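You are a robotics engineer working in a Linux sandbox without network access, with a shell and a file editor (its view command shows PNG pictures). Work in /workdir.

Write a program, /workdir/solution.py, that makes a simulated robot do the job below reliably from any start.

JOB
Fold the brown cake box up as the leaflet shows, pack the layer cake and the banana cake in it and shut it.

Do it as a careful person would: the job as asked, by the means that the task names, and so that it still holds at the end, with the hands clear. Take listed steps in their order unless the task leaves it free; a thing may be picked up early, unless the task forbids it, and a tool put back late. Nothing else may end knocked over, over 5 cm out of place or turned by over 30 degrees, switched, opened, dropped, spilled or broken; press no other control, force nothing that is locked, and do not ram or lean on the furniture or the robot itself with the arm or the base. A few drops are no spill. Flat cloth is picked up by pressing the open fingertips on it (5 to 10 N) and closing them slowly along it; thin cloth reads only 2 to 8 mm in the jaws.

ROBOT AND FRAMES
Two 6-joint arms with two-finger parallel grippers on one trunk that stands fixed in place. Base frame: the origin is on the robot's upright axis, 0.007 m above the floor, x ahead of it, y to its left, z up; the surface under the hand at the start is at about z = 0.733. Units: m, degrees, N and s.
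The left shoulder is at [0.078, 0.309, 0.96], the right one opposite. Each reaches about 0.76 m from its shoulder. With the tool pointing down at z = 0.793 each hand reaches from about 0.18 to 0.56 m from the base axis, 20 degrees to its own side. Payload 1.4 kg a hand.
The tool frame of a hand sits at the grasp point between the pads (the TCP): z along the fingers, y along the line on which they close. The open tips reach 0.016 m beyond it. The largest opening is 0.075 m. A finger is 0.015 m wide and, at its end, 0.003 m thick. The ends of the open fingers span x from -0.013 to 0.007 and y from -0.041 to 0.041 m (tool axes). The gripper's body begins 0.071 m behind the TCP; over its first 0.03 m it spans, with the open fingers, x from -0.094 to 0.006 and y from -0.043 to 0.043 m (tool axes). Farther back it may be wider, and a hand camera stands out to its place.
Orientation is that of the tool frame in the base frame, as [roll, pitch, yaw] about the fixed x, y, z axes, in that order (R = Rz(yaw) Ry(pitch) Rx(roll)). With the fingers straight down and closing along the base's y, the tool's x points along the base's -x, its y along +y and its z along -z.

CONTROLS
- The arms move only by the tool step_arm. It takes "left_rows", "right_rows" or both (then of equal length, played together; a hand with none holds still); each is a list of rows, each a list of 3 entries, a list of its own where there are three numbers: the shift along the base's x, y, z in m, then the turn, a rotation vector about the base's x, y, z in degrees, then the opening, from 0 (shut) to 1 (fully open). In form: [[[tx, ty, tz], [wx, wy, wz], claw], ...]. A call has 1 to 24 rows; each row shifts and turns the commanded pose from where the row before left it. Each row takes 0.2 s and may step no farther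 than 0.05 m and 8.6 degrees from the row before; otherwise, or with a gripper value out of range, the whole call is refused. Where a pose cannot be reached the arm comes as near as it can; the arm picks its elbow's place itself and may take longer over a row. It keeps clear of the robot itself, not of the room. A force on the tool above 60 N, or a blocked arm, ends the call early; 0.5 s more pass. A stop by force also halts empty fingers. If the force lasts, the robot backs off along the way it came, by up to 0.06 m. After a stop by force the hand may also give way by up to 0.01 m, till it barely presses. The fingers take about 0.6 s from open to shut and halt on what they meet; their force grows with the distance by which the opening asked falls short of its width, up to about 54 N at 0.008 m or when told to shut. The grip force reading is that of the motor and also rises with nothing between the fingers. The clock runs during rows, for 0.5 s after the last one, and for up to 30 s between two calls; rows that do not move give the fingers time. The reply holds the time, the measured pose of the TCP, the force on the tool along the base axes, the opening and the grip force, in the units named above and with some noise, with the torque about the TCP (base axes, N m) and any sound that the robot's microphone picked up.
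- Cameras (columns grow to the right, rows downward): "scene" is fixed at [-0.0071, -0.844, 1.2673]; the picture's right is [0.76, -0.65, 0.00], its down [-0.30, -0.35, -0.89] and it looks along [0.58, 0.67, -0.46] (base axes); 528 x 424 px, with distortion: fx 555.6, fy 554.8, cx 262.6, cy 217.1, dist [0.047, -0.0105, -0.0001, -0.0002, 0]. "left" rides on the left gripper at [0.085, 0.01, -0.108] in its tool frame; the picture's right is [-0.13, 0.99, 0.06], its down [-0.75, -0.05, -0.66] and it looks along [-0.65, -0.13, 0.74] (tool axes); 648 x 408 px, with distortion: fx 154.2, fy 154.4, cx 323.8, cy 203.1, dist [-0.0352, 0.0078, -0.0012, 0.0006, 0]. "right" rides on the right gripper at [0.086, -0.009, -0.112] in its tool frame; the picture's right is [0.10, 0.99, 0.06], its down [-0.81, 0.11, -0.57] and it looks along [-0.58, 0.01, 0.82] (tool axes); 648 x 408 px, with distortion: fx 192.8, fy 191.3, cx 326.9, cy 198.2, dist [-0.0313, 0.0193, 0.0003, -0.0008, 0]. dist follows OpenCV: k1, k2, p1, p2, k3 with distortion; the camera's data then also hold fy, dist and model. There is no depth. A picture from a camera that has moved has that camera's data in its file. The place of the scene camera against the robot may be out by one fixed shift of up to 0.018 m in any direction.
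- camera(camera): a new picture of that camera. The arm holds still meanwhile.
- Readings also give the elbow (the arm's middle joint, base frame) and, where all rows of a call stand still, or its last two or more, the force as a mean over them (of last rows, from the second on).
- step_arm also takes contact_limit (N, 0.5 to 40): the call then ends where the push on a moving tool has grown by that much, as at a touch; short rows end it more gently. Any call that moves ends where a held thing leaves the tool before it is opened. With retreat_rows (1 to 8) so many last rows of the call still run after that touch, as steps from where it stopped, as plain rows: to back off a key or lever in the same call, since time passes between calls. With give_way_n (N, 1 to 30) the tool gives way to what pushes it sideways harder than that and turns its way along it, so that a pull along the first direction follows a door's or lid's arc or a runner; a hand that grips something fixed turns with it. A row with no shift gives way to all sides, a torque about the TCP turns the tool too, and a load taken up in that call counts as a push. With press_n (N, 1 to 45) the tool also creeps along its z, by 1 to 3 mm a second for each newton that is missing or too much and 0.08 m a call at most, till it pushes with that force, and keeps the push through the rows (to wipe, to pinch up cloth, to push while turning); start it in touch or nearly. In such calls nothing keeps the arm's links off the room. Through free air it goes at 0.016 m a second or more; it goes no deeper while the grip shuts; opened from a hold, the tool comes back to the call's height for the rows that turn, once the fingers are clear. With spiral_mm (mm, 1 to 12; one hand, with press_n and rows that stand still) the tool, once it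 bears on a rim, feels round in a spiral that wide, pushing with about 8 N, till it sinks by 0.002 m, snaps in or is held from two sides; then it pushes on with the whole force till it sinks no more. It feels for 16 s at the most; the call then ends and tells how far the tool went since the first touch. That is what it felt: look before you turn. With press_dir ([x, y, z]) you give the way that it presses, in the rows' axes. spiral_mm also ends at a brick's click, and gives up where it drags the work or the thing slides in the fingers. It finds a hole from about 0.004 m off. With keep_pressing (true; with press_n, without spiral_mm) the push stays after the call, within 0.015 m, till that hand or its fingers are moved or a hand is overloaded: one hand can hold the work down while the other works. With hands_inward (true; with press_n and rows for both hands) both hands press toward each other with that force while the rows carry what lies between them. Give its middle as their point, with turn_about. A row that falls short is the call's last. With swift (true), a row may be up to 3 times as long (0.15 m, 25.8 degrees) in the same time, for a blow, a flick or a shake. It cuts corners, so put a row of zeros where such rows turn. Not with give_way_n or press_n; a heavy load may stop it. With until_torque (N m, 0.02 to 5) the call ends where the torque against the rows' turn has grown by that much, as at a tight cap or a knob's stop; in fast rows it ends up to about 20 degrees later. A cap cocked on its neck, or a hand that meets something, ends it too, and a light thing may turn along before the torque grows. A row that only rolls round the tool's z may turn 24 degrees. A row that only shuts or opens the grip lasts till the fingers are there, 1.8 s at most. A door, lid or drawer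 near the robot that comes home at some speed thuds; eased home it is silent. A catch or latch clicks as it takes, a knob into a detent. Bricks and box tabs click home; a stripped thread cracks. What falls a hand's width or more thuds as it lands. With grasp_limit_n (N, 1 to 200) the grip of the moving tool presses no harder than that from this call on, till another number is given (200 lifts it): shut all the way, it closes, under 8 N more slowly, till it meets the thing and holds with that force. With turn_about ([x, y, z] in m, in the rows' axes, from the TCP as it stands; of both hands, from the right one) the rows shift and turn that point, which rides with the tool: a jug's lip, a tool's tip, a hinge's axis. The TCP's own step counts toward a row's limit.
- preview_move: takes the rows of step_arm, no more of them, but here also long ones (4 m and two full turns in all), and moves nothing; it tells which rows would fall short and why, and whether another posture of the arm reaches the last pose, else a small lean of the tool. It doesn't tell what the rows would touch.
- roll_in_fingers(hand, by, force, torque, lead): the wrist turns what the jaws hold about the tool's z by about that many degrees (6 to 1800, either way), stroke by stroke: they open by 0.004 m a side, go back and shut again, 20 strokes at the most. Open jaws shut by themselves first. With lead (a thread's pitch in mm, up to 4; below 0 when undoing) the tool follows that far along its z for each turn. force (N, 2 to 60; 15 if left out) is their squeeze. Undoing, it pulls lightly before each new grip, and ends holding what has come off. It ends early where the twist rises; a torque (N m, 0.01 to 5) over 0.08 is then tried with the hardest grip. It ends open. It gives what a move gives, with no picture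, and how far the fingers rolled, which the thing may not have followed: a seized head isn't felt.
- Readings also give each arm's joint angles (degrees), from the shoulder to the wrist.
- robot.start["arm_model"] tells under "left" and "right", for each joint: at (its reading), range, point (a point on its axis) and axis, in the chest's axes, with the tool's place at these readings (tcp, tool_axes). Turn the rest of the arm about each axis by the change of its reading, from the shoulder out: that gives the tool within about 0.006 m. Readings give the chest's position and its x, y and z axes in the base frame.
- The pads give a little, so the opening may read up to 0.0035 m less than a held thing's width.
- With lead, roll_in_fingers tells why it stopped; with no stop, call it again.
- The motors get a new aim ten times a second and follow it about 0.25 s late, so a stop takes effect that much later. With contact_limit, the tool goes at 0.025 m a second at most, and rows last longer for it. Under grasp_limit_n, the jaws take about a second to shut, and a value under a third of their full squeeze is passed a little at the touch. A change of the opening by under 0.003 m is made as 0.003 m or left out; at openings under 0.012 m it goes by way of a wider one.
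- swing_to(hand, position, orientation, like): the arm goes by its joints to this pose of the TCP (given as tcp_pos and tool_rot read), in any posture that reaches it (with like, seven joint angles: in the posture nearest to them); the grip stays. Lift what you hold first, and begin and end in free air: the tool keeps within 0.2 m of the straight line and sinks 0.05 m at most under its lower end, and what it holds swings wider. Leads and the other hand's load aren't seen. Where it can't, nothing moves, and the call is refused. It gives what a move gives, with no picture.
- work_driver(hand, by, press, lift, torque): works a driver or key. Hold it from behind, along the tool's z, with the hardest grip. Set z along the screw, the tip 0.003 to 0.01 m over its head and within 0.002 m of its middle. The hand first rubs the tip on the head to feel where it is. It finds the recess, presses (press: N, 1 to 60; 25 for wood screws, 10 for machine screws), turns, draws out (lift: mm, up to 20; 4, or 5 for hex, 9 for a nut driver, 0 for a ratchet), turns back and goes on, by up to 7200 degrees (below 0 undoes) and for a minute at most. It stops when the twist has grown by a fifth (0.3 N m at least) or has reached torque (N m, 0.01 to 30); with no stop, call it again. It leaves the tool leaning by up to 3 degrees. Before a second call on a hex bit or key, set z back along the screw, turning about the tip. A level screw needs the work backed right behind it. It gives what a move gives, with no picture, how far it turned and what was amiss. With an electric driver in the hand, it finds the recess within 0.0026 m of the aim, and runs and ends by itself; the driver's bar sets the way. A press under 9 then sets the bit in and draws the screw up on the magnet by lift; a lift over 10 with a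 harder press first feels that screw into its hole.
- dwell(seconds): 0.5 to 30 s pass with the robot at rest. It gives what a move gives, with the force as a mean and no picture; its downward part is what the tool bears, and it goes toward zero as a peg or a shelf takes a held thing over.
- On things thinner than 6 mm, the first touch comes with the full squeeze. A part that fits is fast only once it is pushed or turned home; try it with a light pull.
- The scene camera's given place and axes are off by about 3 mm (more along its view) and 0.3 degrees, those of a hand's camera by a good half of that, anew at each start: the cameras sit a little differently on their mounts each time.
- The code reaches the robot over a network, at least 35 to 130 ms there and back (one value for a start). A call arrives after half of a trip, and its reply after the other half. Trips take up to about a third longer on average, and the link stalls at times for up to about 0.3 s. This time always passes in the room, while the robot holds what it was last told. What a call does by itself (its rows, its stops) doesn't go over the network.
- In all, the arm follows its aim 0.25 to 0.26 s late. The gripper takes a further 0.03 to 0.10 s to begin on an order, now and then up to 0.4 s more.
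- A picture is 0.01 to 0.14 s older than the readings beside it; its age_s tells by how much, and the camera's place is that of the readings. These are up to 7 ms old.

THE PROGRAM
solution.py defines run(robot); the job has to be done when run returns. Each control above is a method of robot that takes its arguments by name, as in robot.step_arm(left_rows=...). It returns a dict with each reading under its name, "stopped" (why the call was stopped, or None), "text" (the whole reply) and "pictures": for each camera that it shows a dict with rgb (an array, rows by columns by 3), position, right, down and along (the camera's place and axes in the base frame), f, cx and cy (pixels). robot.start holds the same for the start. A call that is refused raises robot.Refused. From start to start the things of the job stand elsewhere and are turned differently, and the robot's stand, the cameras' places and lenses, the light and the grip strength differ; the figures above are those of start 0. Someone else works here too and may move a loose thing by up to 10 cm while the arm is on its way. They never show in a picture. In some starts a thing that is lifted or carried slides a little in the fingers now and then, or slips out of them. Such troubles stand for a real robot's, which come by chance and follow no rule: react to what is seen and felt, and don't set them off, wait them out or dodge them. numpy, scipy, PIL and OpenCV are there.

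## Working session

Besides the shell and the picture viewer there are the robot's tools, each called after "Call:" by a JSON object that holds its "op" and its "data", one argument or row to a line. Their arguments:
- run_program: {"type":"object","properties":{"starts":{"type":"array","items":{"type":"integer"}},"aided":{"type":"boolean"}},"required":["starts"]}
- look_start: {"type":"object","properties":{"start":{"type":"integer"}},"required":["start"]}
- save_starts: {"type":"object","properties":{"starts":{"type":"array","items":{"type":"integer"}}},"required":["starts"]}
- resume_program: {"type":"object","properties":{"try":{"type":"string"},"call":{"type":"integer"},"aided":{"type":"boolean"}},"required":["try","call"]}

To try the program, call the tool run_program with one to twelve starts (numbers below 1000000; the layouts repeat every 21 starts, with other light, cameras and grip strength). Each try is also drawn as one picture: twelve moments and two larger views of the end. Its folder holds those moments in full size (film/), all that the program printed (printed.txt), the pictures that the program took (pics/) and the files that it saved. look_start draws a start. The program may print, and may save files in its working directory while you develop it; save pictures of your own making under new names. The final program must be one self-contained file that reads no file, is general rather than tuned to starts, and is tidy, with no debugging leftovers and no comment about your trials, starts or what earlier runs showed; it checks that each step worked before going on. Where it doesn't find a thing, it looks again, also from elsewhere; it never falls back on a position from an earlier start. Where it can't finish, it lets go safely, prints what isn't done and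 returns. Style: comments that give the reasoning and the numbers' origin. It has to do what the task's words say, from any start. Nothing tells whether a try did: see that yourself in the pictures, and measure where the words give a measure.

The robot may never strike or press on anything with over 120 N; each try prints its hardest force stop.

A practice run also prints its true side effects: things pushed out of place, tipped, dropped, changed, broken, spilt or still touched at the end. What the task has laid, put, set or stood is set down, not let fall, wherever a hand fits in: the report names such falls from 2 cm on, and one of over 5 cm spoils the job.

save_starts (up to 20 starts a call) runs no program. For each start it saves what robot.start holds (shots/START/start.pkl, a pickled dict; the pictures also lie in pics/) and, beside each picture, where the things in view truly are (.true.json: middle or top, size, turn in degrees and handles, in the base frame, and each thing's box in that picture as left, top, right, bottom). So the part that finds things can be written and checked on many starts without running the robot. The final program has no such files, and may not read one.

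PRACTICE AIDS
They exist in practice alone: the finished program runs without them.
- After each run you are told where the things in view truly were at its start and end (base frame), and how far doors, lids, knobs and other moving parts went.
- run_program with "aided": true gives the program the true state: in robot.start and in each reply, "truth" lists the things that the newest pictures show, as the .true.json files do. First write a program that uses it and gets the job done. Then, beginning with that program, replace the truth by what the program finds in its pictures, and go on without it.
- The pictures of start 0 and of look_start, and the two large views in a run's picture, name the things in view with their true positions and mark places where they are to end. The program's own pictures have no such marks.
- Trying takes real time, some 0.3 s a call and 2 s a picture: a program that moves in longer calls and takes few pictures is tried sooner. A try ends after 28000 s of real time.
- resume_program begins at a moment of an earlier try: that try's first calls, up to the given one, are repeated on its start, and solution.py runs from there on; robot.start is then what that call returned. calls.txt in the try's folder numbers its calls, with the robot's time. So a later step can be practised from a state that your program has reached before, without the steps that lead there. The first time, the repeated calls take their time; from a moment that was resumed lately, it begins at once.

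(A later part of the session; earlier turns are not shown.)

```bash
cd /workdir/src && cat e_rig.py
```

```text
# ---------------------------------------------------------------- moving

# The joints are springs, so a push is made by ordering a hand beyond its goal. All three figures come from comparing
# orders, readings and pictures under load.
STIFFNESS = np.array([80e3, 80e3, 80e3, 10e3, 10e3, 10e3])  # N mm a radian
FRICTION = np.array([0.06, 0.22, 0.1, 0.08, 0.1, 0.1])  # degrees by which a joint comes to rest behind its order
FLEX = 0.15  # the links give by this share of the joints' give, unseen by the motors
MOST_GIVE = 24  # degrees; from about 28 on, the robot takes a joint for blocked and backs off
CLEAR = 75  # travelling height of a hand's lowest point; the walls stand 55 high


class Upset(Failed):
    """A move was stopped or missed its hold. The step may be tried again after a new look."""


def tries(count, what):
    """Numbers the tries at something, and gives up after the last."""
    yield from range(count)
    raise Failed(what)


@contextmanager
def attempt(*hands):
    """Frees the hands if the moves within are upset."""
    try:
        yield
    except Upset:
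        for hand in hands:
            with suppress(Upset):
                hand.let_go()


class Hand:
    """One arm, steered by where its tool truly is and by the push that it should exert at its point of contact."""

    def __init__(self, rig, name):
        self.rig, self.name = rig, name
        self.command = self.goal = read_pose(name, rig.reply)
        self.gap, self.push, self.contact = JAWS, NONE, TIP
        self.ordered, self.lead = read_joints(name, rig.reply), np.zeros(6)

    @property
    def width(self):
        return 1000 * self.rig.reply[self.name + "_grip_width"]

    @property
    def squeeze(self):
        return self.rig.reply[self.name + "_grip_force"]

    @property
    def tool(self):
        q = read_joints(self.name, self.rig.reply)
        return self.rig.belief.correction(self.name, q, slack=-FLEX * self.give(q, self.push)) @ read_pose(self.name, self.rig.reply)

    @property
    def miss(self):
        return apply(self.goal, self.contact) - apply(self.tool, self.contact)

    def levers(self, q):
        """How far the point of contact moves for a radian of each joint."""
        T, points, axes = chain(self.name, q)
        return np.cross(axes, apply(T, self.contact) - points)

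    def give(self, q, push):
        return np.degrees(self.levers(q) @ push / STIFFNESS)

    def needed(self, limit):
        """The push that would take up most of what a loaded fingertip now misses its goal by."""
        J = self.levers(read_joints(self.name, self.rig.reply))
        push = self.push + 0.8 * np.linalg.solve(J.T @ (J / STIFFNESS[:, None]) + 0.7 * np.eye(3), self.miss)
        return push * min(1, limit / (norm(push) + 1e-9))

    def joints_for(self, T):
        q = solve(self.name, T)
        for _ in range(2):
            q = solve(self.name, inv(self.rig.belief.correction(self.name, q)) @ T)
        return q

    def room(self, *poses):
        return min(room(self.joints_for(T)) for T in poses)

    def way_round(self, poses_for):
        """The jaws are alike, so each grip can be made two ways round (1 or -1). Gives the one that suits the joints."""
        return max((1, -1), key=lambda way: self.room(*poses_for(way)))

    def order(self, T, push):
        q = self.joints_for(T)
        if (q != np.clip(q, LOW, HIGH)).any():  # at a joint's stop the tilt gives way, not the fingertip's place
            tilted = chain(self.name, np.clip(q, LOW, HIGH))[0][:3, :3]
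            q = solve(self.name, placed(tilted, apply(chain(self.name, q)[0], self.contact), self.contact))
        q = q + np.clip(self.give(q, push), -MOST_GIVE, MOST_GIVE)
        self.lead, self.ordered = np.clip(self.lead + 2 * (q - self.ordered), -FRICTION, FRICTION), q
        return chain(self.name, np.clip(q + self.lead, LOW, HIGH))[0]

    def rebase(self):
        """In free air, takes the measured pose for the ordered one, which cancels the arm's sag."""
        self.command = chain(self.name, solve(self.name, read_pose(self.name, self.rig.reply)) + self.lead)[0]

    def move(self, path=None, gap=None, push=None, speed=150, **options):
        """Goes through poses, openings and pushes. Each is a list of waypoints, one value, or None to keep it."""
        legs = max(len(value) if isinstance(value, list) else 1 for value in (path, gap, push))
        lists = [value if isinstance(value, list) else [now if value is None else value] * legs
                 for value, now in ((path, self.goal), (gap, self.gap), (push, self.push))]
        steps = []
        for T, opening, force in zip(*lists):
            rows = max(1, norm((T - self.goal)[:3, 3]) / (0.2 * speed), norm(force - self.push) / 2.5,
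                       norm(turn_between(self.goal, T)) / min(7.5, 0.08 * speed))
            steps += [(blend(self.goal, T, t), self.gap + t * (opening - self.gap), self.push + t * (force - self.push))
                      for t in np.linspace(0, 1, int(np.ceil(rows)) + 1)[1:]]
            self.goal, self.gap, self.push = T, opening, force
        self.play(steps, options)

    def rows_for(self, steps):
        """As many of the steps as fit in a call, as rows, and the step that each row belongs to."""
        rows, owners = [], []
        for i, (T, gap, push) in enumerate(steps):
            order = self.order(T, push)
            stride, turn = (order - self.command)[:3, 3], turn_between(self.command, order)
            parts = 1 + int(max(norm(stride) / 49, norm(turn) / 8.5))
            if len(rows) + parts > 24:
                break
            rows += [[(stride / parts / 1000).tolist(), (turn / parts).tolist(), float(np.clip(gap / JAWS, 0, 1))]] * parts
            owners += [i] * parts
            self.command = order
        return rows, owners

    def play(self, steps, options):
        while steps:
            rows, owners = self.rows_for(steps)
            self.rig.take(self.rig.robot.step_arm(**{self.name + "_rows": rows}, **options))
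            reply, done = self.rig.reply, owners[-1] + 1
            if reply["stopped"]:
                for hand in self.rig.hands:
                    hand.command = read_pose(hand.name, reply)
                if "left the tool" not in reply["stopped"]:
                    raise Upset(f"the {self.name} hand was stopped")
                # A card that turns in the jaws counts as having left them, which is harmless. But the stop drops
                # the orders of both hands, so the other one has to take up its push again.
                if self.rig.other(self).push.any():
                    self.rig.other(self).move()
                row = re.search(r"row (\d+)", reply["stopped"])
                done = owners[min(int(row[1]), len(owners)) - 1 if row else -1]
            short = re.search(r"short by ([\d.]+) m", reply["text"])
            if short and float(short[1]) > 0.015:
                raise Upset(f"the {self.name} hand fell short")
            steps = steps[done:]

    def settle(self, within=1.5):
        """Repeats the order till the hand, in free air, is where it should be."""
        for _ in range(3):
            if norm(self.miss) > within:
                self.rebase()
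                self.move()

    def lower(self, T):
        """Sinks to a pose in stages, each making up for the last one's miss. Gives whether nothing held it up."""
        start, stages = self.goal, 1 + int(norm((T - self.goal)[:3, 3]) / 12)
        for stage in range(stages):
            self.rebase()
            self.move(blend(start, T, (stage + 1) / stages), speed=35)
            if stage and self.miss[2] < -9:  # the first stage may only take up the joints' play
                return False
        return True

    def raised(self, T, height):
        """The pose lifted until the whole hand is at least so high above the table."""
        lowest = apply(T, np.vstack(hand_shapes(JAWS) + [CAMERA_LUMP]))[:, 2].min()
        return shift(0, 0, max(0, self.rig.belief.place[2] + height - lowest)) @ T

    def travel(self, T, gap=None, height=CLEAR):
        """Goes up, across and down, each in a call of its own so that no corner is cut."""
        if self.push.any():
            self.move(push=NONE)
        self.contact = TIP
        A, B = self.raised(self.goal, height), self.raised(T, height)
        if A[2, 3] > self.goal[2, 3] + 1:
            self.move(A)
        self.rebase()
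        # Across by the joints, so that the wrist turns the way that its stops allow.
        a, b = solve(self.name, A), solve(self.name, B)
        way = [self.raised(chain(self.name, q)[0], height) for q in np.linspace(a, b, int(np.abs(b - a).max() / 20) + 2)[1:-1]]
        self.move(way + [B], gap, speed=200)
        if B[2, 3] > T[2, 3]:
            self.settle(3)
            self.move(T, speed=120)

    def overlook(self, point, R, height=120):
        """Opens the hand above a point, or as near as the arm gets, so that its camera sees what lies around it."""
        T = pose(R, (*point[:2], self.rig.belief.place[2] + height))
        easy = unit((point - foot(self.name)) * (1, 1, 0)) * 330 + foot(self.name)
        poses = [shift(*(easy - point)[:2] * t, 0) @ T for t in np.linspace(0, 1, 21)]
        self.travel(next((P for P in poses if self.room(P) > 3), poses[-1]), JAWS)

    def facing(self, point, yaw=0, pitch=0, roll=0):
        """Tool axes with the fingers down and the camera looking along the arm toward a point, or turned from there."""
        return rot(EZ, bearing(*(point - foot(self.name))[:2])) @ rot(EY, pitch) @ rot(EX, roll) @ rot(EZ, yaw) @ DOWN

    def rest(self, height=CLEAR):
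        """Stands aside, with the camera turned toward the work."""
        side = SIDE[self.name]
        self.travel(pose(rot(EZ, -30 * side) @ DOWN, (320, 380 * side - 40, self.rig.belief.place[2] + 170)), JAWS, height)

    def let_go(self):
        """Drops all push, opens a little and draws the fingers back, from wherever the hand has got to."""
        self.goal, self.push = self.tool, NONE
        self.move(gap=min(JAWS, self.width + 14), grasp_limit_n=200)
        self.move(shift(0, 0, 15) @ self.goal @ shift(0, 0, -35), speed=80)


class Rig:
    """The robot, its latest readings and the belief about the scene."""

    def __init__(self, robot):
        self.robot, self.reply, self.belief, self.heard = robot, robot.start, Belief(), ""
        self.belief.place[2] = TABLE_Z
        self.cakes, self.views, self.slips = {}, [], 0
        self.hands = self.left, self.right = Hand(self, "left"), Hand(self, "right")

    def other(self, hand):
        return self.right if hand is self.left else self.left

    def take(self, reply):
        self.reply = reply
        self.heard += str(reply.get("heard") or "")

    def dwell(self, seconds):
        self.take(self.robot.dwell(seconds=seconds))

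    def view(self, name):
        return View(name, self.robot.camera(camera=name)["pictures"][name], self.reply)

    def at(self, fingers, closing, point, at=TIP):
        """The tool pose with its point `at` on a point of the box; the two directions are in the box's frame too."""
        return self.belief.box @ placed(aim(fingers, closing), np.asarray(point, float), at)

    def track(self, views):
        """Fits the box to pictures, the first of which must agree. Failing that, allows for its having been moved."""
        moved = self.belief
        for turn in range(3):
            if turn == 2:
                moved = Belief(self.belief.x, self.belief.cov)
                moved.place[:] = self.belief.jostled(50).fitted(views, WIDE)[0].place
            fit, shares = moved.jostled(10).fitted(views[:1] if turn == 1 else views)
            if shares[0] > FITS:
                self.belief = fit
                return True
        return False

    def look(self, hand, u=0, v=0, R=None, height=120):
        """Measures the box from above its point (u, v), or else from elsewhere. Gives the creases' angles."""
        for du, dv, dz in ((0, 0, 0), (0, 0, 70), (-50, 60, 50), (30, -60, 30)):
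            point = apply(self.belief.box, (u + du, v + dv, 0))
            with attempt(hand):
                hand.overlook(point, hand.facing(point) if R is None else R, height + dz)
            self.views = [self.view(hand.name), self.view("scene")]
            if self.track(self.views):
                return self.belief.folds
            R = None
        raise Failed("the box does not look as it should")
```

```bash
cd /workdir/src && cat f_fold.py
```

```text
# ---------------------------------------------------------------- folding

# Fingers that point down reach about 480 from their arm's foot, less than the blank spans. So the box is slid between
# spots: out where a near crease is well on the table, in for the far ones, and midway between the arms for the front.
NEAR_SPOT, FAR_SPOT, FRONT_SPOT, LID_SPOT = (450, -170), (418, -230), (410, -20), (458, 0)


def find_box(rig):
    views = [View(name, rig.reply["pictures"][name], rig.reply) for name in ("scene", "right", "left")]
    for i in tries(4, "the flat box is not to be seen clearly"):
        if belief := find_blank(views):
            rig.belief = belief
            if calibrate(rig):
                return
        for hand in rig.hands:
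            point = np.array([400, (-250, -120, -380)[i % 3] + 350 * (hand is rig.left), 0.0])
            hand.overlook(point, hand.facing(point), 200)
        views = [rig.view(name) for name in ("scene", "right", "left")]


def calibrate(rig):
    """Each hand pictures the blank in postures that move every joint, which pins its errors down. Gives whether it did."""
    def learn(camera):
        fit, (share,) = rig.belief.fitted([rig.view(camera)], WIDE)
        rig.belief = fit if share > FITS else rig.belief
        return share > FITS

    postures = [(0, -10, 0, 150, 60), (75, -5, 25, 90, 40), (50, -25, -25, 120, 50), (0, -30, 0, 110, 20),
                (-75, -5, -25, 90, 40), (-50, -25, 25, 80, 80), (0, 15, 0, 80, 100)]
    for hand in rig.hands:
        hand.goal = hand.tool
    rig.right.rest()
    watched = learn("scene")
    for hand in rig.hands:
        fits = 0
        for yaw, pitch, roll, height, back in postures:
            point = rig.belief.place[:3] + (0, 90 * SIDE[hand.name], height)
            poses = [pose(hand.facing(point, yaw, pitch, roll), point + d * hand.facing(point)[:, 0]) for d in range(back, 400, 10)]
            hand.move(next((T for T in poses if hand.room(T) > 4), max(poses, key=hand.room)), speed=200)
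            fits += learn(hand.name)
        hand.rest()
        if fits < 4:
            return False
    # Had the blank been moved meanwhile, its move would have gone into the arms' errors.
    if watched and not learn("scene"):
        return False
    rig.belief.freeze()
    return True


class Crease:
    """A hand at a crease that lies on the table, with its jaws closing across it.

    Places are `out` from the crease and `z` above it; `tilt` leans the fingertips outward. The inner finger stands on
    the fixed side and pins the blank, while the outer finger works the panel.
    """
    # How to land on a flat panel: tilt, leeway beside its edge, inward pull. The first tilt is the card's thickness over
    # the open jaws. It has to be right within about 1.3 degrees, so the others are for after a miss.
    LANDINGS = (-2.3, 5, 8), (-2.3, 9, 10), (-3.4, 6, 10), (-1.2, 6, 10), (-4.6, 4, 5)

    def __init__(self, hand, name, along, length):
        self.hand, self.rig, self.length, self.span = hand, hand.rig, length, min(JAWS, length + 22)
        _, at, axis, _ = PANELS[name]
        self.frame = pose(np.column_stack([np.cross(EZ, axis), -axis, EZ]), at + np.abs(axis) * along)
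        self.inward = -(self.rig.belief.box @ self.frame)[:3, 0]
        self.room, self.way = max((hand.room(*[self.pose(tilt, out, 0, TIP, way) for tilt in (0, 28) for out in (-20, 20)]), way)
                                  for way in (1, -1))

    def pose(self, tilt, out, z, at=TIP, way=None):
        R = aim((sind(tilt), 0, -cosd(tilt)), (way or self.way) * EX)
        return self.rig.belief.box @ self.frame @ placed(R, np.array([out, 0, z]), at)

    def inner(self, tilt, out, z, gap):
        return self.pose(tilt, out, z, fingertip(-self.way, gap))

    def outer(self, tilt, out, z, gap, up=0):
        return self.pose(tilt, out, z, fingertip(self.way, gap, up))

    def look(self, out):
        """Low angles show best from beyond the panel's edge, upright ones from inside. The camera is 85 beside the tool."""
        T = self.pose(0, out, 0) @ shift(-45, 0, 0)
        return self.rig.look(self.hand, *apply(inv(self.rig.belief.box), T[:3, 3])[:2], T[:3, :3])

    def straddle(self, tilt, out):
        """Brings the outer finger down beside the panel's edge."""
        self.hand.travel(self.outer(tilt, out, 6, self.span), self.span)
        self.hand.settle()

    def stroke(self, seconds, misses):
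        """Lifts a flat panel, which has nothing to grip: the outer finger takes its edge by friction and rocks up."""
        hand, length, span = self.hand, self.length, self.span
        tilt, leeway, pull = self.LANDINGS[misses % len(self.LANDINGS)]
        self.straddle(tilt, length + leeway)
        hand.contact = fingertip(-self.way, span - 25)
        hand.move(self.outer(tilt, length + leeway, 0, span), push=[NONE, -38 * EZ])
        hand.contact = fingertip(-self.way, span - 7)
        # The edge needs a squeeze of about 13 N, but a slick inner finger slips at 9. The arm's pull makes up the rest.
        hand.move(self.inner(tilt, length + leeway + 3 - span, 3, span - leeway - 2), 0, pull * self.inward - 38 * EZ, grasp_limit_n=16)
        gap = max(hand.width, length)
        hand.move([self.inner(tilt, length - gap, 3, gap) for tilt in np.linspace(5, 28, 5)],
                  push=[share * (pull * self.inward - 7 * EZ) - 31 * EZ for share in (1, 1, 0.8, 0.5, 0.15)])  # the wrist bears no more
        self.rig.dwell(seconds)
        # The jaws open before the push ends, or the panel would spring the blank away.
        hand.gap = width = max(hand.width, 40)
        out = length - gap
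        hand.move([self.inner(28, out, 3, width), self.inner(28, out, 3, width + 5), self.inner(28, out + 4, 5, JAWS), self.inner(28, out + 10, 45, JAWS)],
                  [width + 3, width + 6, JAWS, JAWS], [-25 * EZ, -14 * EZ, NONE, NONE], grasp_limit_n=200)

    def stand_up(self, angle):
        """Levers a lifted panel upright between the closing jaws. The inner finger climbs the panel against a push,
        and that makes the squeeze by which the outer one takes the edge along. The steeper, the less push it takes."""
        hand, length = self.hand, self.length
        self.straddle(-2.3, length + 4)
        hand.move(self.outer(0, length * cosd(angle) + 1, 3, length + 6), length + 6, -13 * EZ)
        up = length * sind(angle) - 3  # where the edge meets the outer finger, and stays
        angles = np.linspace(angle, 90, 12)
        gaps = list((up * cosd(angles) + CARD) / sind(angles))
        hand.move([self.outer(0, length * cosd(a) + CARD / 2 * sind(a), length * sind(a), gap, up) for a, gap in zip(angles, gaps)],
                  gaps, [-np.interp(a, (35, 65, 90), (13, 4, 2.5)) * EZ for a in angles], speed=60)

    def bend(self, held, seconds):
        """Shuts the jaws on a standing panel and turns it about its crease."""
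        hand = self.hand
        hand.move(gap=0)
        out, _, z = apply(inv(self.rig.belief.box @ self.frame) @ hand.tool, TIP)
        arc = [self.pose(tilt, out - z * sind(tilt), z * cosd(tilt)) for tilt in np.linspace(0, held - 90, int(held - 80) // 9)]
        hand.move(arc, push=-2.5 * EZ)  # enough to keep the crease on the table
        self.rig.dwell(seconds)
        hand.move(arc[-2::-1])
        hand.move(self.inner(0, out, z, 40), 40, NONE, speed=20)  # slowly, as the jaws follow late

    def press_over(self, angle, held, force):
        """Folds a standing panel far over and holds it there, so that it springs back less."""
        # The farther in the inner finger stands, the longer the outer one's lever can be at a tilt of 28 degrees.
        hand, pin = self.hand, min(60, JAWS - 9 - self.length * cosd(angle))
        lever = 0.49 * pin

        def pinned(tilt, gap):
            return self.inner(tilt, -pin, 3, gap), gap

        def folded(a):
            reach = pin + lever * cosd(a) + CARD / 2 * sind(a), lever * sind(a) - CARD / 2 * (1 + cosd(a))
            return pinned(bearing(*reach), np.hypot(*reach))

        hand.travel(self.inner(0, -pin, 8, JAWS), JAWS)
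        hand.settle()
        hand.contact = fingertip(-self.way, 50)
        hand.move(*pinned(0, JAWS), push=[NONE, -22 * EZ])
        hand.move(*map(list, zip(*[pinned(0, gap) for gap in np.linspace(JAWS, pin + 4, 5)[1:]])))
        hand.contact = fingertip(-self.way, 30)
        path = [pinned(tilt, pin * cosd(tilt) + 2) for tilt in (7, 14, 21)] + [folded(a) for a in np.linspace(120, held, 5)]
        hand.move(*map(list, zip(*path[:-1])), [pull * self.inward - 24 * EZ for pull in (2, 4, 5.5, 5.5, 5.5, 5, 4)])
        hand.contact = TIP
        hand.move(*path[-1], force * (0.12 * self.inward - EZ))  # straight down, the finger would slide off the slope
        self.rig.dwell(8)
        hand.move(*map(list, zip(*path[::-1], pinned(0, 60))), -22 * EZ)
        hand.move(push=NONE)


def fold_up(rig, name, places, length, least, spot=None, force=25):
    """Folds a flat panel till it rests at `least` degrees or more, choosing each move by the angle that it has.
    The box is kept on its spot meanwhile: under slick pads it creeps, and the table's edge is near."""
    # Card held for 8 s springs back to 0.64 of the angle, less 7 degrees; under load the hand falls 4 degrees short.
    hand, held = rig.right, (least + 2 + 7) / 0.64 + 4

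    def handiest():
        return max((Crease(hand, name, along, length) for along in places), key=lambda crease: min(crease.room, 3.5))

    def measured():
        for _ in range(2):
            low = rig.belief.folds[name] < 45
            if low == (handiest().look(100 if low else -80)[name] < 45):
                break
            rig.belief.expect(name, None, 15)
        return rig.belief.folds[name]

    levered, angle, misses = False, -90, 0
    for _ in tries(16, f"the {name} does not stay up"):
        before, angle = angle, measured()
        if angle >= least:
            return
        misses += angle < before + 3
        if spot:
            slide_box(rig.right, spot)
        crease, levered = handiest(), 21 < angle < 48 and not (levered and angle < 30)
        with attempt(hand):
            if angle < 30 and not levered:
                rig.belief.expect(name, angle + 10, 10)
                crease.stroke(1, misses)
            elif levered:
                rig.belief.expect(name, 60, 20)
                crease.stand_up(angle - 4)  # a finger that expects the edge too high comes down on top of it
                crease.bend(118, 3)
            elif held < 156 and hand.room(crease.pose(held - 90, -20, 10)) > 3:  # farther over, the hand meets the base
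                rig.belief.expect(name, 86, 12)
                hand.travel(crease.pose(0, 0, 24), JAWS)
                crease.bend(held, 8)
                held += 2
            else:
                rig.belief.expect(name, 88, 12)
                crease.press_over(angle, held + 4, force)
                held = min(168, held + 2)
        for ear in (child for child in CREASES if PANELS[child][0] == name):
            rig.belief.expect(ear, None, 8)  # the table bends the ears back while their side rises


def slide_box(hand, spot):
    """Slides the box square to the robot onto a spot, by its upright near side."""
    rig, v, allowance = hand.rig, 55 if hand.name == "left" else -20, np.zeros(2)
    for i in tries(6, "the box does not slide into reach"):
        miss = rig.belief.place[:2] - spot
        if norm(miss) < 12 and abs(rig.belief.place[3]) < max(4, 1.5 * i):
            return
        if i:  # most of a slide's miss would come again
            allowance = np.clip(allowance - 0.6 * miss, -10, 10)
        start, target = rig.belief.box, lying(*spot + allowance, rig.belief.place[2], 0)

        def grip(way):
            return placed(aim(-EZ, way * EX), np.array([-HALF_U, v, 14]))

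        G = grip(hand.way_round(lambda way: [start @ grip(way), target @ grip(way)]))
        with attempt(hand):
            hand.travel(start @ G, JAWS)
            hand.move(gap=0)
            hand.move([blend(start, target, t) @ shift(0, 0, 3) @ G for t in (0.25, 0.5, 0.75, 1)], speed=80)
            hand.move(push=hand.needed(4))
            hand.move(shift(-17, 0, 0) @ hand.goal, 44, NONE, speed=20)  # as the side springs out, it shoves the box after the inner finger
            rig.belief.place[[0, 1, 3]] = *spot, 0
        rig.look(hand, 0, v - 20)


def hold(hand, u, v, force):
    """Pins the blank with shut fingers that lean away from the other hand."""
    side = SIDE[hand.name]
    hand.travel(hand.rig.at((0.2, -0.7 * side, -1), side * EX, (u, v, 17)), 0)
    hand.move(shift(0, 0, -12) @ hand.goal, push=-2 * EZ, speed=15)  # stiff fingers on card make a hard knock
    hand.move(push=-force * EZ)


def fold_ear(hand, name):
    """Grips an ear from above and swings it far enough in to spring back square."""
    rig, su, sv = hand.rig, 1 if "far" in name else -1, 1 if "front" in name else -1
    held = 149 if "front" in name else 154  # a front ear past square would be in the inner wall's way

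    def grip(angle, way, radius=47, outward=0):
        along = np.array([-su * sind(angle), sv * cosd(angle), 0])
        across = np.cross(along, EZ)
        return rig.at(-EZ, way * across, (su * HALF_U, sv * EAR_V, 32) + radius * along + su * sv * outward * across)

    for _ in tries(3, f"the {name} cannot be gripped"):
        rig.belief.expect(name, None, 10)
        start = max(0, rig.look(hand, 30 * su, 130 * sv)[name]) + 15
        way = hand.way_round(lambda way: [grip(angle, way) for angle in (start, 80, held)])
        with attempt(hand):
            # Seen edge-on, an ear hardly shows, so the jaws gather it from as far as 40 degrees outward.
            hand.travel(grip(start, way, 40, 16), JAWS)
            hand.move([grip(start, way, 40, 8), grip(start, way, 40), grip(start, way)], [50, 25, 10])
            hand.move(gap=0)
            if not 1 < hand.width < 7:
                raise Upset
            hand.move([grip(angle, way) for angle in np.linspace(start, held, 18)], push=-3 * EZ)
            rig.dwell(6)
            hand.move([grip(angle, way) for angle in np.linspace(held, 90, 8)], push=NONE)
            hand.move(gap=25)
            return rig.belief.expect(name, 90, 2)


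def fold_sides(rig):
    """The near side is finished last: while it still leans out, the hand that bends the far one has room above it."""
    side = (0, -55, 55), 53.4
    fold_up(rig, "near side", *side, 48)
    slide_box(rig.right, FAR_SPOT)
    fold_up(rig, "far side", *side, 84, FAR_SPOT)
    slide_box(rig.right, NEAR_SPOT)
    fold_up(rig, "near side", *side, 84, NEAR_SPOT, force=38)


def fold_ears(rig):
    slide_box(rig.right, FAR_SPOT)
    rig.right.rest()
    hold(rig.left, 0, 175, 15)
    for name in ("far back ear", "near back ear"):
        fold_ear(rig.right, name)
    rig.right.rest()
    make_room(rig)
    slide_box(rig.right, FRONT_SPOT)
    hold(rig.right, 0, -200, 15)
    for name in ("far front ear", "near front ear"):
        fold_ear(rig.left, name)


class Front:
    """The left hand at the front wall. `curl` is the sum of the two creases of the narrow top."""
    FACE = HALF_V + CARD / 2

    def __init__(self, rig):
        self.rig, self.hand = rig, rig.left
        self.top = Crease(rig.left, "top", -10, 58.7)  # the edge between the two tabs

    @property
    def locked(self):
        """The proof is a click from each of the two tabs."""
        return self.rig.heard.count("click") >= 2

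    def pose(self, tilt, v, z, finger):
        return self.rig.at((0, -sind(tilt), -cosd(tilt)), self.top.way * EY, (-5, v, z), finger)

    @staticmethod
    def inner_wall(front, curl, r):
        """The v and z of a point on the inner wall's outer face, r from its crease."""
        return outside("inner", 0, INNER_V + r, front=front, top=curl / 2, inner=curl / 2)[1:]

    def swing_up(self, curl):
        """Slips the fingers under the lifted inner wall and pushes it up; the front wall follows till it meets the ears."""
        hand = self.hand
        hand.travel(self.pose(58, 212, 30, TIP), 0)
        hand.move(self.pose(58, 202, 4, TIP))
        hand.settle()
        hand.move([self.pose(58, v, 1, TIP) for v in (198, 183)], push=-1.5 * EZ, speed=50)
        for front, r, tilt, gap in ((5, 40, 56, 0), (12, 37, 52, 0), (20, 35, 48, 0), (30, 33, 42, 0), (40, 32, 36, 0), (50, 32, 32, 40),
                                    (60, 32, 32, 75), (70, 32, 32, 75), (80, 32, 32, 75), (88, 32, 32, 75), (90, 32, 32, 75)):
            push, hand.contact = hand.needed(9), fingertip(-self.top.way, gap)
            hand.move(self.pose(tilt, *self.inner_wall(front, curl + (85 - curl) * front / 90, r), hand.contact), gap, push, speed=60)

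    def push_up(self):
        """Pushes a front wall that has sprung half open back against the ears, with the outer finger."""
        finger = fingertip(self.top.way, JAWS)
        self.hand.travel(self.pose(42, 150, 33, finger), JAWS, 120)
        self.hand.contact = finger
        self.hand.move([self.pose(42, v, 33, finger) for v in (110, self.FACE)], push=[NONE, -6 * self.rig.belief.box[:3, 1]], speed=60)

    def set_top(self):
        """Backs the front wall with the outer finger and presses the inner one flat on the top's inner edge. That sinks
        the ears and sets the crease that will spring the tabs down; else the inner wall might do all the bending."""
        hand, inward = self.hand, -self.rig.belief.box[:3, 1]
        # A steeper finger would only press the inner wall onto the ears. Once the inner pad bears the load, the outer
        # finger comes off the wall, or its friction would jam the crease.
        for tilt, gap, z, down in ((42, 58, 30, 0), (56, 46, 26, 0), (63, 36, 24, 4), (63, 36, 22, 28), (57, 44, 15, 28)):
            hand.contact = fingertip(-self.top.way, gap, 6)
            hand.move(self.pose(tilt, self.FACE, z, fingertip(self.top.way, gap)), gap, 6 * inward - down * EZ, speed=40)
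        self.rig.dwell(6)
        hand.move(push=NONE)

    def roll_in(self):
        """The inner finger rolls the inner wall down and squeezes its tabs home."""
        hand = self.hand
        for angle, r in ((120, 32), (135, 40), (145, 45), (152, 47), (152, 47)):
            v, z = self.inner_wall(90, angle, r)
            reach = self.FACE - v, max(0, z - 28)
            push, hand.contact = hand.needed(8), fingertip(self.top.way, np.hypot(*reach))
            hand.move(self.pose(bearing(*reach), self.FACE, min(z, 28), hand.contact), np.hypot(*reach), push, speed=40)
        # The tabs rub along the base and have to lift the inner wall by their length. So the squeeze acts at the very
        # bottom, and rocking the jaws keeps their friction from holding the wall down.
        for z in (12, 3, 3):
            hand.move(self.pose(0, self.FACE, z, fingertip(self.top.way, 33)), 33, hand.needed(25))
        for _ in range(4):
            if hand.width > 3 * CARD + 2:
                self.squeeze(4, 200)
        if not self.locked:  # the tabs stand over their slots, and the slipping pads drag them down
            self.squeeze(20, 14)
            hand.move(push=-30 * EZ)
        hand.move(gap=hand.width + 5, push=NONE, grasp_limit_n=200)
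        hand.move(gap=JAWS)

    def squeeze(self, z, force):
        """Takes both walls between the fingertips at a height, and rocks them."""
        hand, poses = self.hand, [self.pose(tilt, self.FACE, z, fingertip(self.top.way, 12)) for tilt in (8, 0)]
        hand.move(gap=23, push=NONE, grasp_limit_n=200)
        hand.move(poses[1])
        for _ in range(3):
            if abs(hand.miss[2]) > 4:
                hand.move(push=hand.needed(12))
        hand.move(gap=0, grasp_limit_n=force)
        hand.move(poses, push=-2 * EZ, speed=30)
        self.rig.dwell(2)

    def press_top(self):
        """Presses on the top, for tabs that stand over their slots. Set askew, the fingers' ends span its width."""
        T = self.rig.at(-EZ, self.top.way * (EX + EY), (-5, 78, WALL))
        self.hand.travel(shift(0, 0, 12) @ T, 0)
        self.hand.settle()
        self.hand.move(T, push=[-2 * EZ, -30 * EZ], speed=20)
        self.hand.move(push=NONE)


def fold_front(rig):
    work, rig.heard = Front(rig), ""
    for i in tries(12, "the front wall does not lock"):
        folds = work.top.look(90) if rig.belief.folds["front"] < 20 else rig.look(rig.left, -30, 70)
        front, curl = folds["front"], folds["top"] + folds["inner"]
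        with attempt(rig.left, rig.right):
            if front > 80:  # it would have sprung open, had its tabs not caught in their slots
                work.press_top()
            else:
                if not rig.right.push.any() or norm(apply(inv(rig.belief.box) @ rig.right.tool, TIP)) > 50:
                    rig.left.rest()
                    hold(rig.right, 0, -20, 22)
                if front < 20 and curl < 10:
                    rig.belief.expect("top", folds["top"] + 4, 6)
                    work.top.stroke(4, max(0, i - 1))
                    continue
                for name, angle, sigma in (("front", 70, 20), ("top", 55, 10), ("inner", 80, 20)):
                    rig.belief.expect(name, angle, sigma)
                work.swing_up(curl) if front < 20 else work.push_up()
                work.set_top()
                work.roll_in()
        rig.left.rest()
        if work.locked:
            break
        rig.right.rest()
    for name, angle in (("front", 89.5), ("top", 82), ("inner", 97.5)):  # where the slots hold the inner wall
        rig.belief.expect(name, angle, 0.5)


def fold_wings_and_flap(rig):
    # The wings must lean in a little to pass inside the sides. The flap is left short of square: its spring against
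    # the front wall is all that keeps the lid shut.
    for end, spot in (("far", FRONT_SPOT), ("near", LID_SPOT)):
        rig.belief.expect(end + " side", None, 3)
        rig.look(rig.right, 0, -40)
        slide_box(rig.right, spot)
        fold_up(rig, end + " wing", [-228], 45.2, max(92, rig.belief.folds[end + " side"] + 3), spot)
    fold_up(rig, "flap", [0], 45.8, 48, LID_SPOT)
```

```bash
cd /workdir/src && cat g_cakes.py
```

```text
# ---------------------------------------------------------------- handling the cakes

def cake_grips(pitches, offsets=(0,), rolls=(0,), skews=(0,)):
    """Grips across a cake's width, in its frame, the plainest first. Leaning along the cake (pitch) costs nothing but
    room, till the camera nears the table at 45 degrees. Leaning across it (roll), the upper fingertip meets its side
    only up to 25 degrees."""
    grips = []
    for pitch, offset, roll, skew, turn in itertools.product(pitches, offsets, rolls, skews, (0, 180)):
        G = placed(rot(EZ, turn + skew) @ rot(EX, roll) @ rot(EY, -pitch) @ DOWN, np.array([offset, 0, 11 + 0.4 * abs(roll)]))
        if apply(G, CAMERA_LUMP)[:, 2].min() > 15 + 0.5 * abs(roll):
            grips.append((abs(pitch - 3) + abs(offset) / 2 + 15 * bool(offset) + 4 * abs(roll) + 4 * abs(skew), G))
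    return [G for _, G in sorted(grips, key=lambda grip: grip[0])]


PLAIN_GRIPS = cake_grips(range(-10, 36, 5))  # with these the gripper's body clears the box's walls
# Held gently, a cake turns out of the jaws unless they take it squarely by its middle. So the other grips only drag it.
LIFTING_GRIPS = cake_grips(range(-20, 46, 5), (0, -8, 8))
DRAGGING_GRIPS = cake_grips((0, 15, 30, 40, 45), range(-40, 41, 20), (0, -10, 10, -18, 18, -25, 25), (0, -12, 12))
HAND_CLOUD = np.vstack([np.linspace(a, b, 5) for lump in hand_shapes(JAWS) + [CAMERA_LUMP] for a, b in itertools.combinations(lump, 2)])


def clears(T, frame, size):
    """Whether the hand keeps 8 mm off a block that stands on a frame."""
    return (np.abs(apply(inv(frame) @ T, HAND_CLOUD)) > np.multiply(size, (0.5, 0.5, 1)) + 8).any(1).all()


def first_grip(rig, cake, grips, *frames, margin=3):
    """The first of the grips that the left hand can make at all of these places of a cake, and just above them."""
    box = rig.belief.box, (2 * HALF_U, 2 * HALF_V, WALL * sind(rig.belief.folds["far side"]))
    blocks = [box] + [(other.frame, other.size) for other in others(rig, cake)]

    def possible(F, T):
        if room(solve("left", T)) < margin - 4 or rig.left.room(T, shift(0, 0, 40) @ T) < margin:  # the quick test first
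            return False
        return in_box(rig, F) or all(clears(T, *block) for block in blocks)

    return next((G for G in grips if all(possible(F, F @ G) for F in frames)), None)


def others(rig, cake):
    return [other for other in rig.cakes.values() if other.name != cake.name]


def in_box(rig, frame):
    return (np.abs(apply(inv(rig.belief.box), frame[:3, 3])[:2]) < (HALF_U, HALF_V)).all()


def distance_between(a, b):
    return norm(a[:, None] - b).min()


def in_the_way(cake):
    """Whether it lies where the left hand is to work, almost flat and up to 345 before the box's middle; or so near
    the box's last place that the open hand would not get round it."""
    rim = cake.rim()[:, :2]
    return (rim < np.add(FRONT_SPOT, (115, 345))).all(1).any() or (rim < np.add(LID_SPOT, (130, 135))).all(1).any()


def survey(rig, names):
    """Finds these cakes on the table, looking from more places as needed. Gives the pictures."""
    # The fingers hide what lies straight beyond them, so the hand looks sideways and has the far table beside them.
    places = [(510, 90, -66), (540, 270, -85), (520, 200, 100), (420, 0, -45), (540, 330, 85), (470, 360, -85), (500, 40, 90)]
    missing, views = list(names), []
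    for i in tries(12, "the " + " or the ".join(names) + " cannot be found"):
        x, y, yaw = places[i % len(places)]
        point = np.array([x, y, 0.0])
        rig.left.overlook(point, rig.left.facing(point, yaw, -15), 220)
        views.append(rig.view("left"))
        for name in missing[:] if i > 1 else ():
            cake, sureness = find_cake(rig.belief, views[-3:], name)  # older pictures may show it where it no longer is
            if sureness > 0.76 - 0.03 * i:
                rig.cakes[name] = cake
                missing.remove(name)
            elif sureness > 0.2 and i % 3 == 2:  # closer looks at what may be it, from both sides because of glare
                places[i + 1:i + 1] = [(*cake.numbers[:2], side) for side in (70, -70)]
        if not missing:
            return views


def bare_table(rig, views, cake):
    """The grid's cells that some picture shows as even grey, and those that this cake will leave free."""
    bare = np.zeros(GRID.shape[:2], bool)
    for view in views:
        light = np.log(view.rgb.sum(-1) + 24)
        uneven = cv2.morphologyEx(light, cv2.MORPH_GRADIENT, np.ones((3, 3))) > 0.12
        free = np.float32((norm(view.hue) < 0.12) & ~uneven) + cake.patch(view, inv(rig.belief.camera(view)), 25)
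        bare |= np.multiply(*from_above(rig.belief, view, free, cake.numbers[2])) > 0.5
    return bare


def layout(rig, cake):
    """Points around all else that is known to be on the table."""
    frames = rig.belief.frames(rig.belief.x)
    return np.vstack([other.rim(0) for other in others(rig, cake)] + [apply(frames[name], RIMS[name]) for name in PANELS])


def clutter(bare, cake):
    """The share of the ground under and around a cake that is not seen to be bare."""
    points = np.vstack([cake.rim(0, margin) for margin in range(-20, 16, 5)])
    return 1 - bare[tuple(np.int32(np.round((points - GRID[0, 0])[:, :2] / CELL)).T)].mean()


def liftable(rig, cake):
    return [G for G in LIFTING_GRIPS if first_grip(rig, cake, [G], cake.frame) is not None]


def parking(rig, cake, bare):
    """A grip to lift the cake by, and a place for it: out of the way, on bare table, and easy to take it from."""
    grips = liftable(rig, cake)
    # The way from the arm to the other cake has to stay free, too.
    lanes = [other.rim(0) + t * (foot("left") - other.frame[:3, 3]) * (1, 1, 0) for other in others(rig, cake) for t in (0.07, 0.14)]
    taken, spots = np.vstack([layout(rig, cake)] + lanes), []
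    for x, y, turn in itertools.product(range(580, 641, 10), range(140, 321, 15), (0, -20, 20)) if grips else ():
        spot = Cake(cake.name, x, y, cake.numbers[2], bearing(*(x, y) - foot("left")[:2]) + turn, cake.numbers[4] + 12)
        if norm((spot.frame - cake.frame)[:2, 3]) > 20 and not in_the_way(spot) and (gap := distance_between(spot.rim(0), taken)) > 25:
            # Low y keeps off the table's end, and leaves room beside it for the other cake.
            spots.append((3000 * clutter(bare, spot) + 2 * x + y + abs(turn) - 3 * min(gap, 45), spot.frame))
    for (_, F), turn in itertools.product(sorted(spots, key=lambda spot: spot[0]), (0, 180)):
        handy = first_grip(rig, cake, PLAIN_GRIPS[-6:-2], F, margin=3.5) is not None  # even if it lands a little off
        if handy and (G := first_grip(rig, cake, grips, F @ pose(rot(EZ, turn)))) is not None:
            return G, F @ pose(rot(EZ, turn))


def dragging(rig, cake, bare):
    """A grip and a short way over bare table, in the cake's frame, that bring it within easy reach. Swinging it about
    a point of its long axis comes first, since that works even if it is loose in the jaws."""
    taken, ways = layout(rig, cake), []
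    least = min(15, distance_between(cake.rim(0), taken) - 2)
    for pivot, turn, pull in itertools.product((0, -60, 60, -150, 150), range(-90, 91, 15), range(-90, 91, 15)):
        way = [shift(pivot, 0, 0) @ pose(rot(EZ, t * turn)) @ shift(t * pull - pivot, 0, 0) for t in np.linspace(0.2, 1, 5)]
        swept = [cake.moved(cake.frame @ step) for step in way]
        if first_grip(rig, cake, PLAIN_GRIPS[-2:], swept[-1].frame) is not None:
            if min(distance_between(place.rim(0), taken) for place in swept) > least:
                effort = norm(way[-1][:3, 3]) + abs(pull) + abs(turn) / 2 + 40 * in_the_way(swept[-1])
                ways.append((effort + 300 * sum(clutter(bare, place) for place in swept), way))
    for margin in (3, 1.5, 0, -1.5, -3):  # at full stretch the hand falls short, but the open jaws make up for some of it
        grips = [G for G in DRAGGING_GRIPS if first_grip(rig, cake, [G], cake.frame, margin=margin) is not None][:12]
        for _, way in sorted(ways, key=lambda way: way[0])[:60]:
            if (G := first_grip(rig, cake, grips, *[cake.frame @ step for step in way], margin=margin)) is not None:
                return G, way


def holds(hand, width):
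    """Whether the jaws have a cake of this width. Empty, they read up to 0.3 N."""
    return hand.width > width - 8 and hand.squeeze > 0.6


def grip_gently(hand, width, wary, squeeze):
    """Closes in on a cake, which may be met from the opening `wary` on, till the jaws press it with about this force."""
    # A force limit is passed at the touch, so the jaws go by width instead, and press with 6 N for each mm that they
    # fall short. But they step by 3 mm at the least. So near the cake they go back by 5 before each two steps, which
    # takes them 1 mm farther. A step is asked for as 2.2 mm, so that one cut short by the cake prompts no other.
    touches = 0
    for _ in range(45):
        hand.move(gap=min(hand.width - 2.2, hand.gap - 0.2))  # an order that is the same as the last is ignored
        touches += hand.squeeze > 1.5
        if hand.squeeze > squeeze or touches > 6:
            return
        if hand.width < width - 7:
            break
        if hand.width < wary + 3 or hand.squeeze > 1:
            hand.move(gap=hand.width + (4 if touches and squeeze > 5 else 5))  # 1 mm never gives much over 5 N
            hand.move(gap=hand.width - 2.2)
    raise Upset


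def take_cake(rig, cake, grip, squeeze):
    """Takes a last look from just above the cake, in case it has been moved, and grips it. Gives where it lies."""
    hand = rig.left
    hand.travel(shift(0, 0, 36) @ cake.frame @ grip, JAWS)
    view = rig.view(hand.name)
    seen, quality = fit_cake(rig.belief, [view], cake, (4, 4, 0, 3, 0), in_box(rig, cake.frame))
    change, sight = seen.numbers - cake.numbers, unit((cake.frame - rig.belief.camera(view))[:3, 3])
    if sight[2] > -0.7:  # a grazing view tells where the cake is, but not how far off
        change[:3] -= sight * (sight @ change[:3])
    if quality < 0.1 or norm(change) > 18:
        raise Upset
    frame, width, (skew, _, roll) = Cake(cake.name, *cake.numbers + change).frame, cake.size[1], np.abs(grip[:3, 1])
    hand.move(shift(0, 0, 36) @ frame @ grip, width + 18 if in_box(rig, frame) else JAWS)
    if not hand.lower(frame @ grip):
        raise Upset
    wary = width + 4 + 25 * (skew + roll)  # 25 mm is about how long and how wide the fingers lie against it
    # Leaning jaws sink till the lower finger is on the table, so that the upper one gets well down the cake's side.
    hand.move(shift(0, 0, -30 * roll) @ hand.goal, min(hand.gap, wary + 7))
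    grip_gently(hand, width, wary, squeeze)
    return frame


def leave_cake(rig, cake, frame):
    rig.left.move(gap=rig.left.width + (10 if in_box(rig, frame) else 16), push=NONE)
    rig.left.move(shift(0, 0, 60) @ rig.left.goal, speed=80)
    rig.cakes[cake.name] = cake.moved(frame)


def carry_cake(rig, cake, grip, target, height):
    """Takes a cake to a target at this height and sets it down; or back where it lay, if something is in the way."""
    # It dents from 7 N on. Under 3 N lifts it as a rule, so only pads that have lost a cake twice get more than 4.5.
    hand, home = rig.left, take_cake(rig, cake, grip, 4.5 if rig.slips < 2 else 5.8)
    hand.move(shift(0, 0, 14) @ hand.goal, speed=60)
    hand.settle(9)
    for frame in (target, home):
        hand.travel(shift(0, 0, height) @ frame @ grip, height=height + 8)
        if not holds(hand, cake.size[1]):
            rig.slips += 1
            break
        if hand.lower(frame @ grip):
            hand.move(push=-2 * EZ)  # so that it bears on the ground before the jaws open
            return leave_cake(rig, cake, frame)
    raise Upset


def drag_cake(rig, cake, grip, way):
    hand, home = rig.left, take_cake(rig, cake, grip, 3)
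    hand.move([home @ step @ inv(home) @ hand.goal for step in way], speed=40)
    leave_cake(rig, cake, home @ way[-1])


def put_aside(rig, cake, views):
    """Lifts a cake to a better place, or drags it nearer if it is too far off for that. Gives whether there was a way."""
    bare = bare_table(rig, views, cake)
    with attempt(rig.left):
        if plan := parking(rig, cake, bare):
            line = np.linspace(cake.frame[:3, 3], plan[1][:3, 3], 20)
            carry_cake(rig, cake, *plan, 12 if all(distance_between(line, other.rim(0)) > 80 for other in others(rig, cake)) else 44)
        elif not liftable(rig, cake) and (plan := dragging(rig, cake, bare)):
            drag_cake(rig, cake, *plan)
    return bool(plan)


def make_room(rig, names=CAKES):
    """Moves the cakes that lie in the way of the folding, or too far off for a plain grip."""
    for _ in tries(12, "the cakes do not stay out of the way"):
        views = survey(rig, names)
        cakes = [rig.cakes[name] for name in names]
        due = [cake for cake in cakes if in_the_way(cake) or first_grip(rig, cake, PLAIN_GRIPS, cake.frame) is None]
        if not due:
            return rig.left.rest()
        # Lifting clears the way for dragging, and the farther cake takes up the spare room. Where there is none, even
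        # a cake that lies well has to move over.
        order = sorted(cakes, key=lambda cake: (cake not in due, not liftable(rig, cake), -cake.numbers[0]))
        if not any(put_aside(rig, cake, views) for cake in order):
            raise Failed("the cakes cannot be put out of the way")


def pack(rig, name, v):
    """Lays a cake across the box at v, and sees that it lies clear of where the wings and the flap go in."""
    hand = rig.left

    def meant(turn=0):
        return Cake(name, *apply(rig.belief.box, (0, v, CARD / 2)), rig.belief.place[3] + turn, rig.cakes[name].numbers[4])

    for _ in tries(9, f"the {name} does not get into the box"):
        rig.look(hand, 0, 30)
        cake, quality = fit_cake(rig.belief, rig.views[:1], meant(), (10, 10, 0, 8, 0), True)
        if quality < 0.2 or not in_box(rig, cake.frame):
            slide_box(hand, LID_SPOT)
            views, cake = survey(rig, [name]), rig.cakes[name]
        elif (np.abs(apply(inv(meant().frame), cake.rim())[:, :2]) < (78, 34)).all():
            rig.cakes[name] = cake
            return
        targets = meant().frame, meant(180).frame
        if plan := next(((G, T) for G in PLAIN_GRIPS for T in targets if first_grip(rig, cake, [G], cake.frame, T) is not None), None):
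            with attempt(hand):
                carry_cake(rig, cake, *plan, 12 if in_box(rig, cake.frame) else 70)
        elif not in_box(rig, cake.frame):
            if cake.numbers[1] < 160:  # someone has pushed it behind the box
                slide_box(hand, np.subtract(LID_SPOT, (0, 120)))
            put_aside(rig, cake, views)
            make_room(rig, [name])
```

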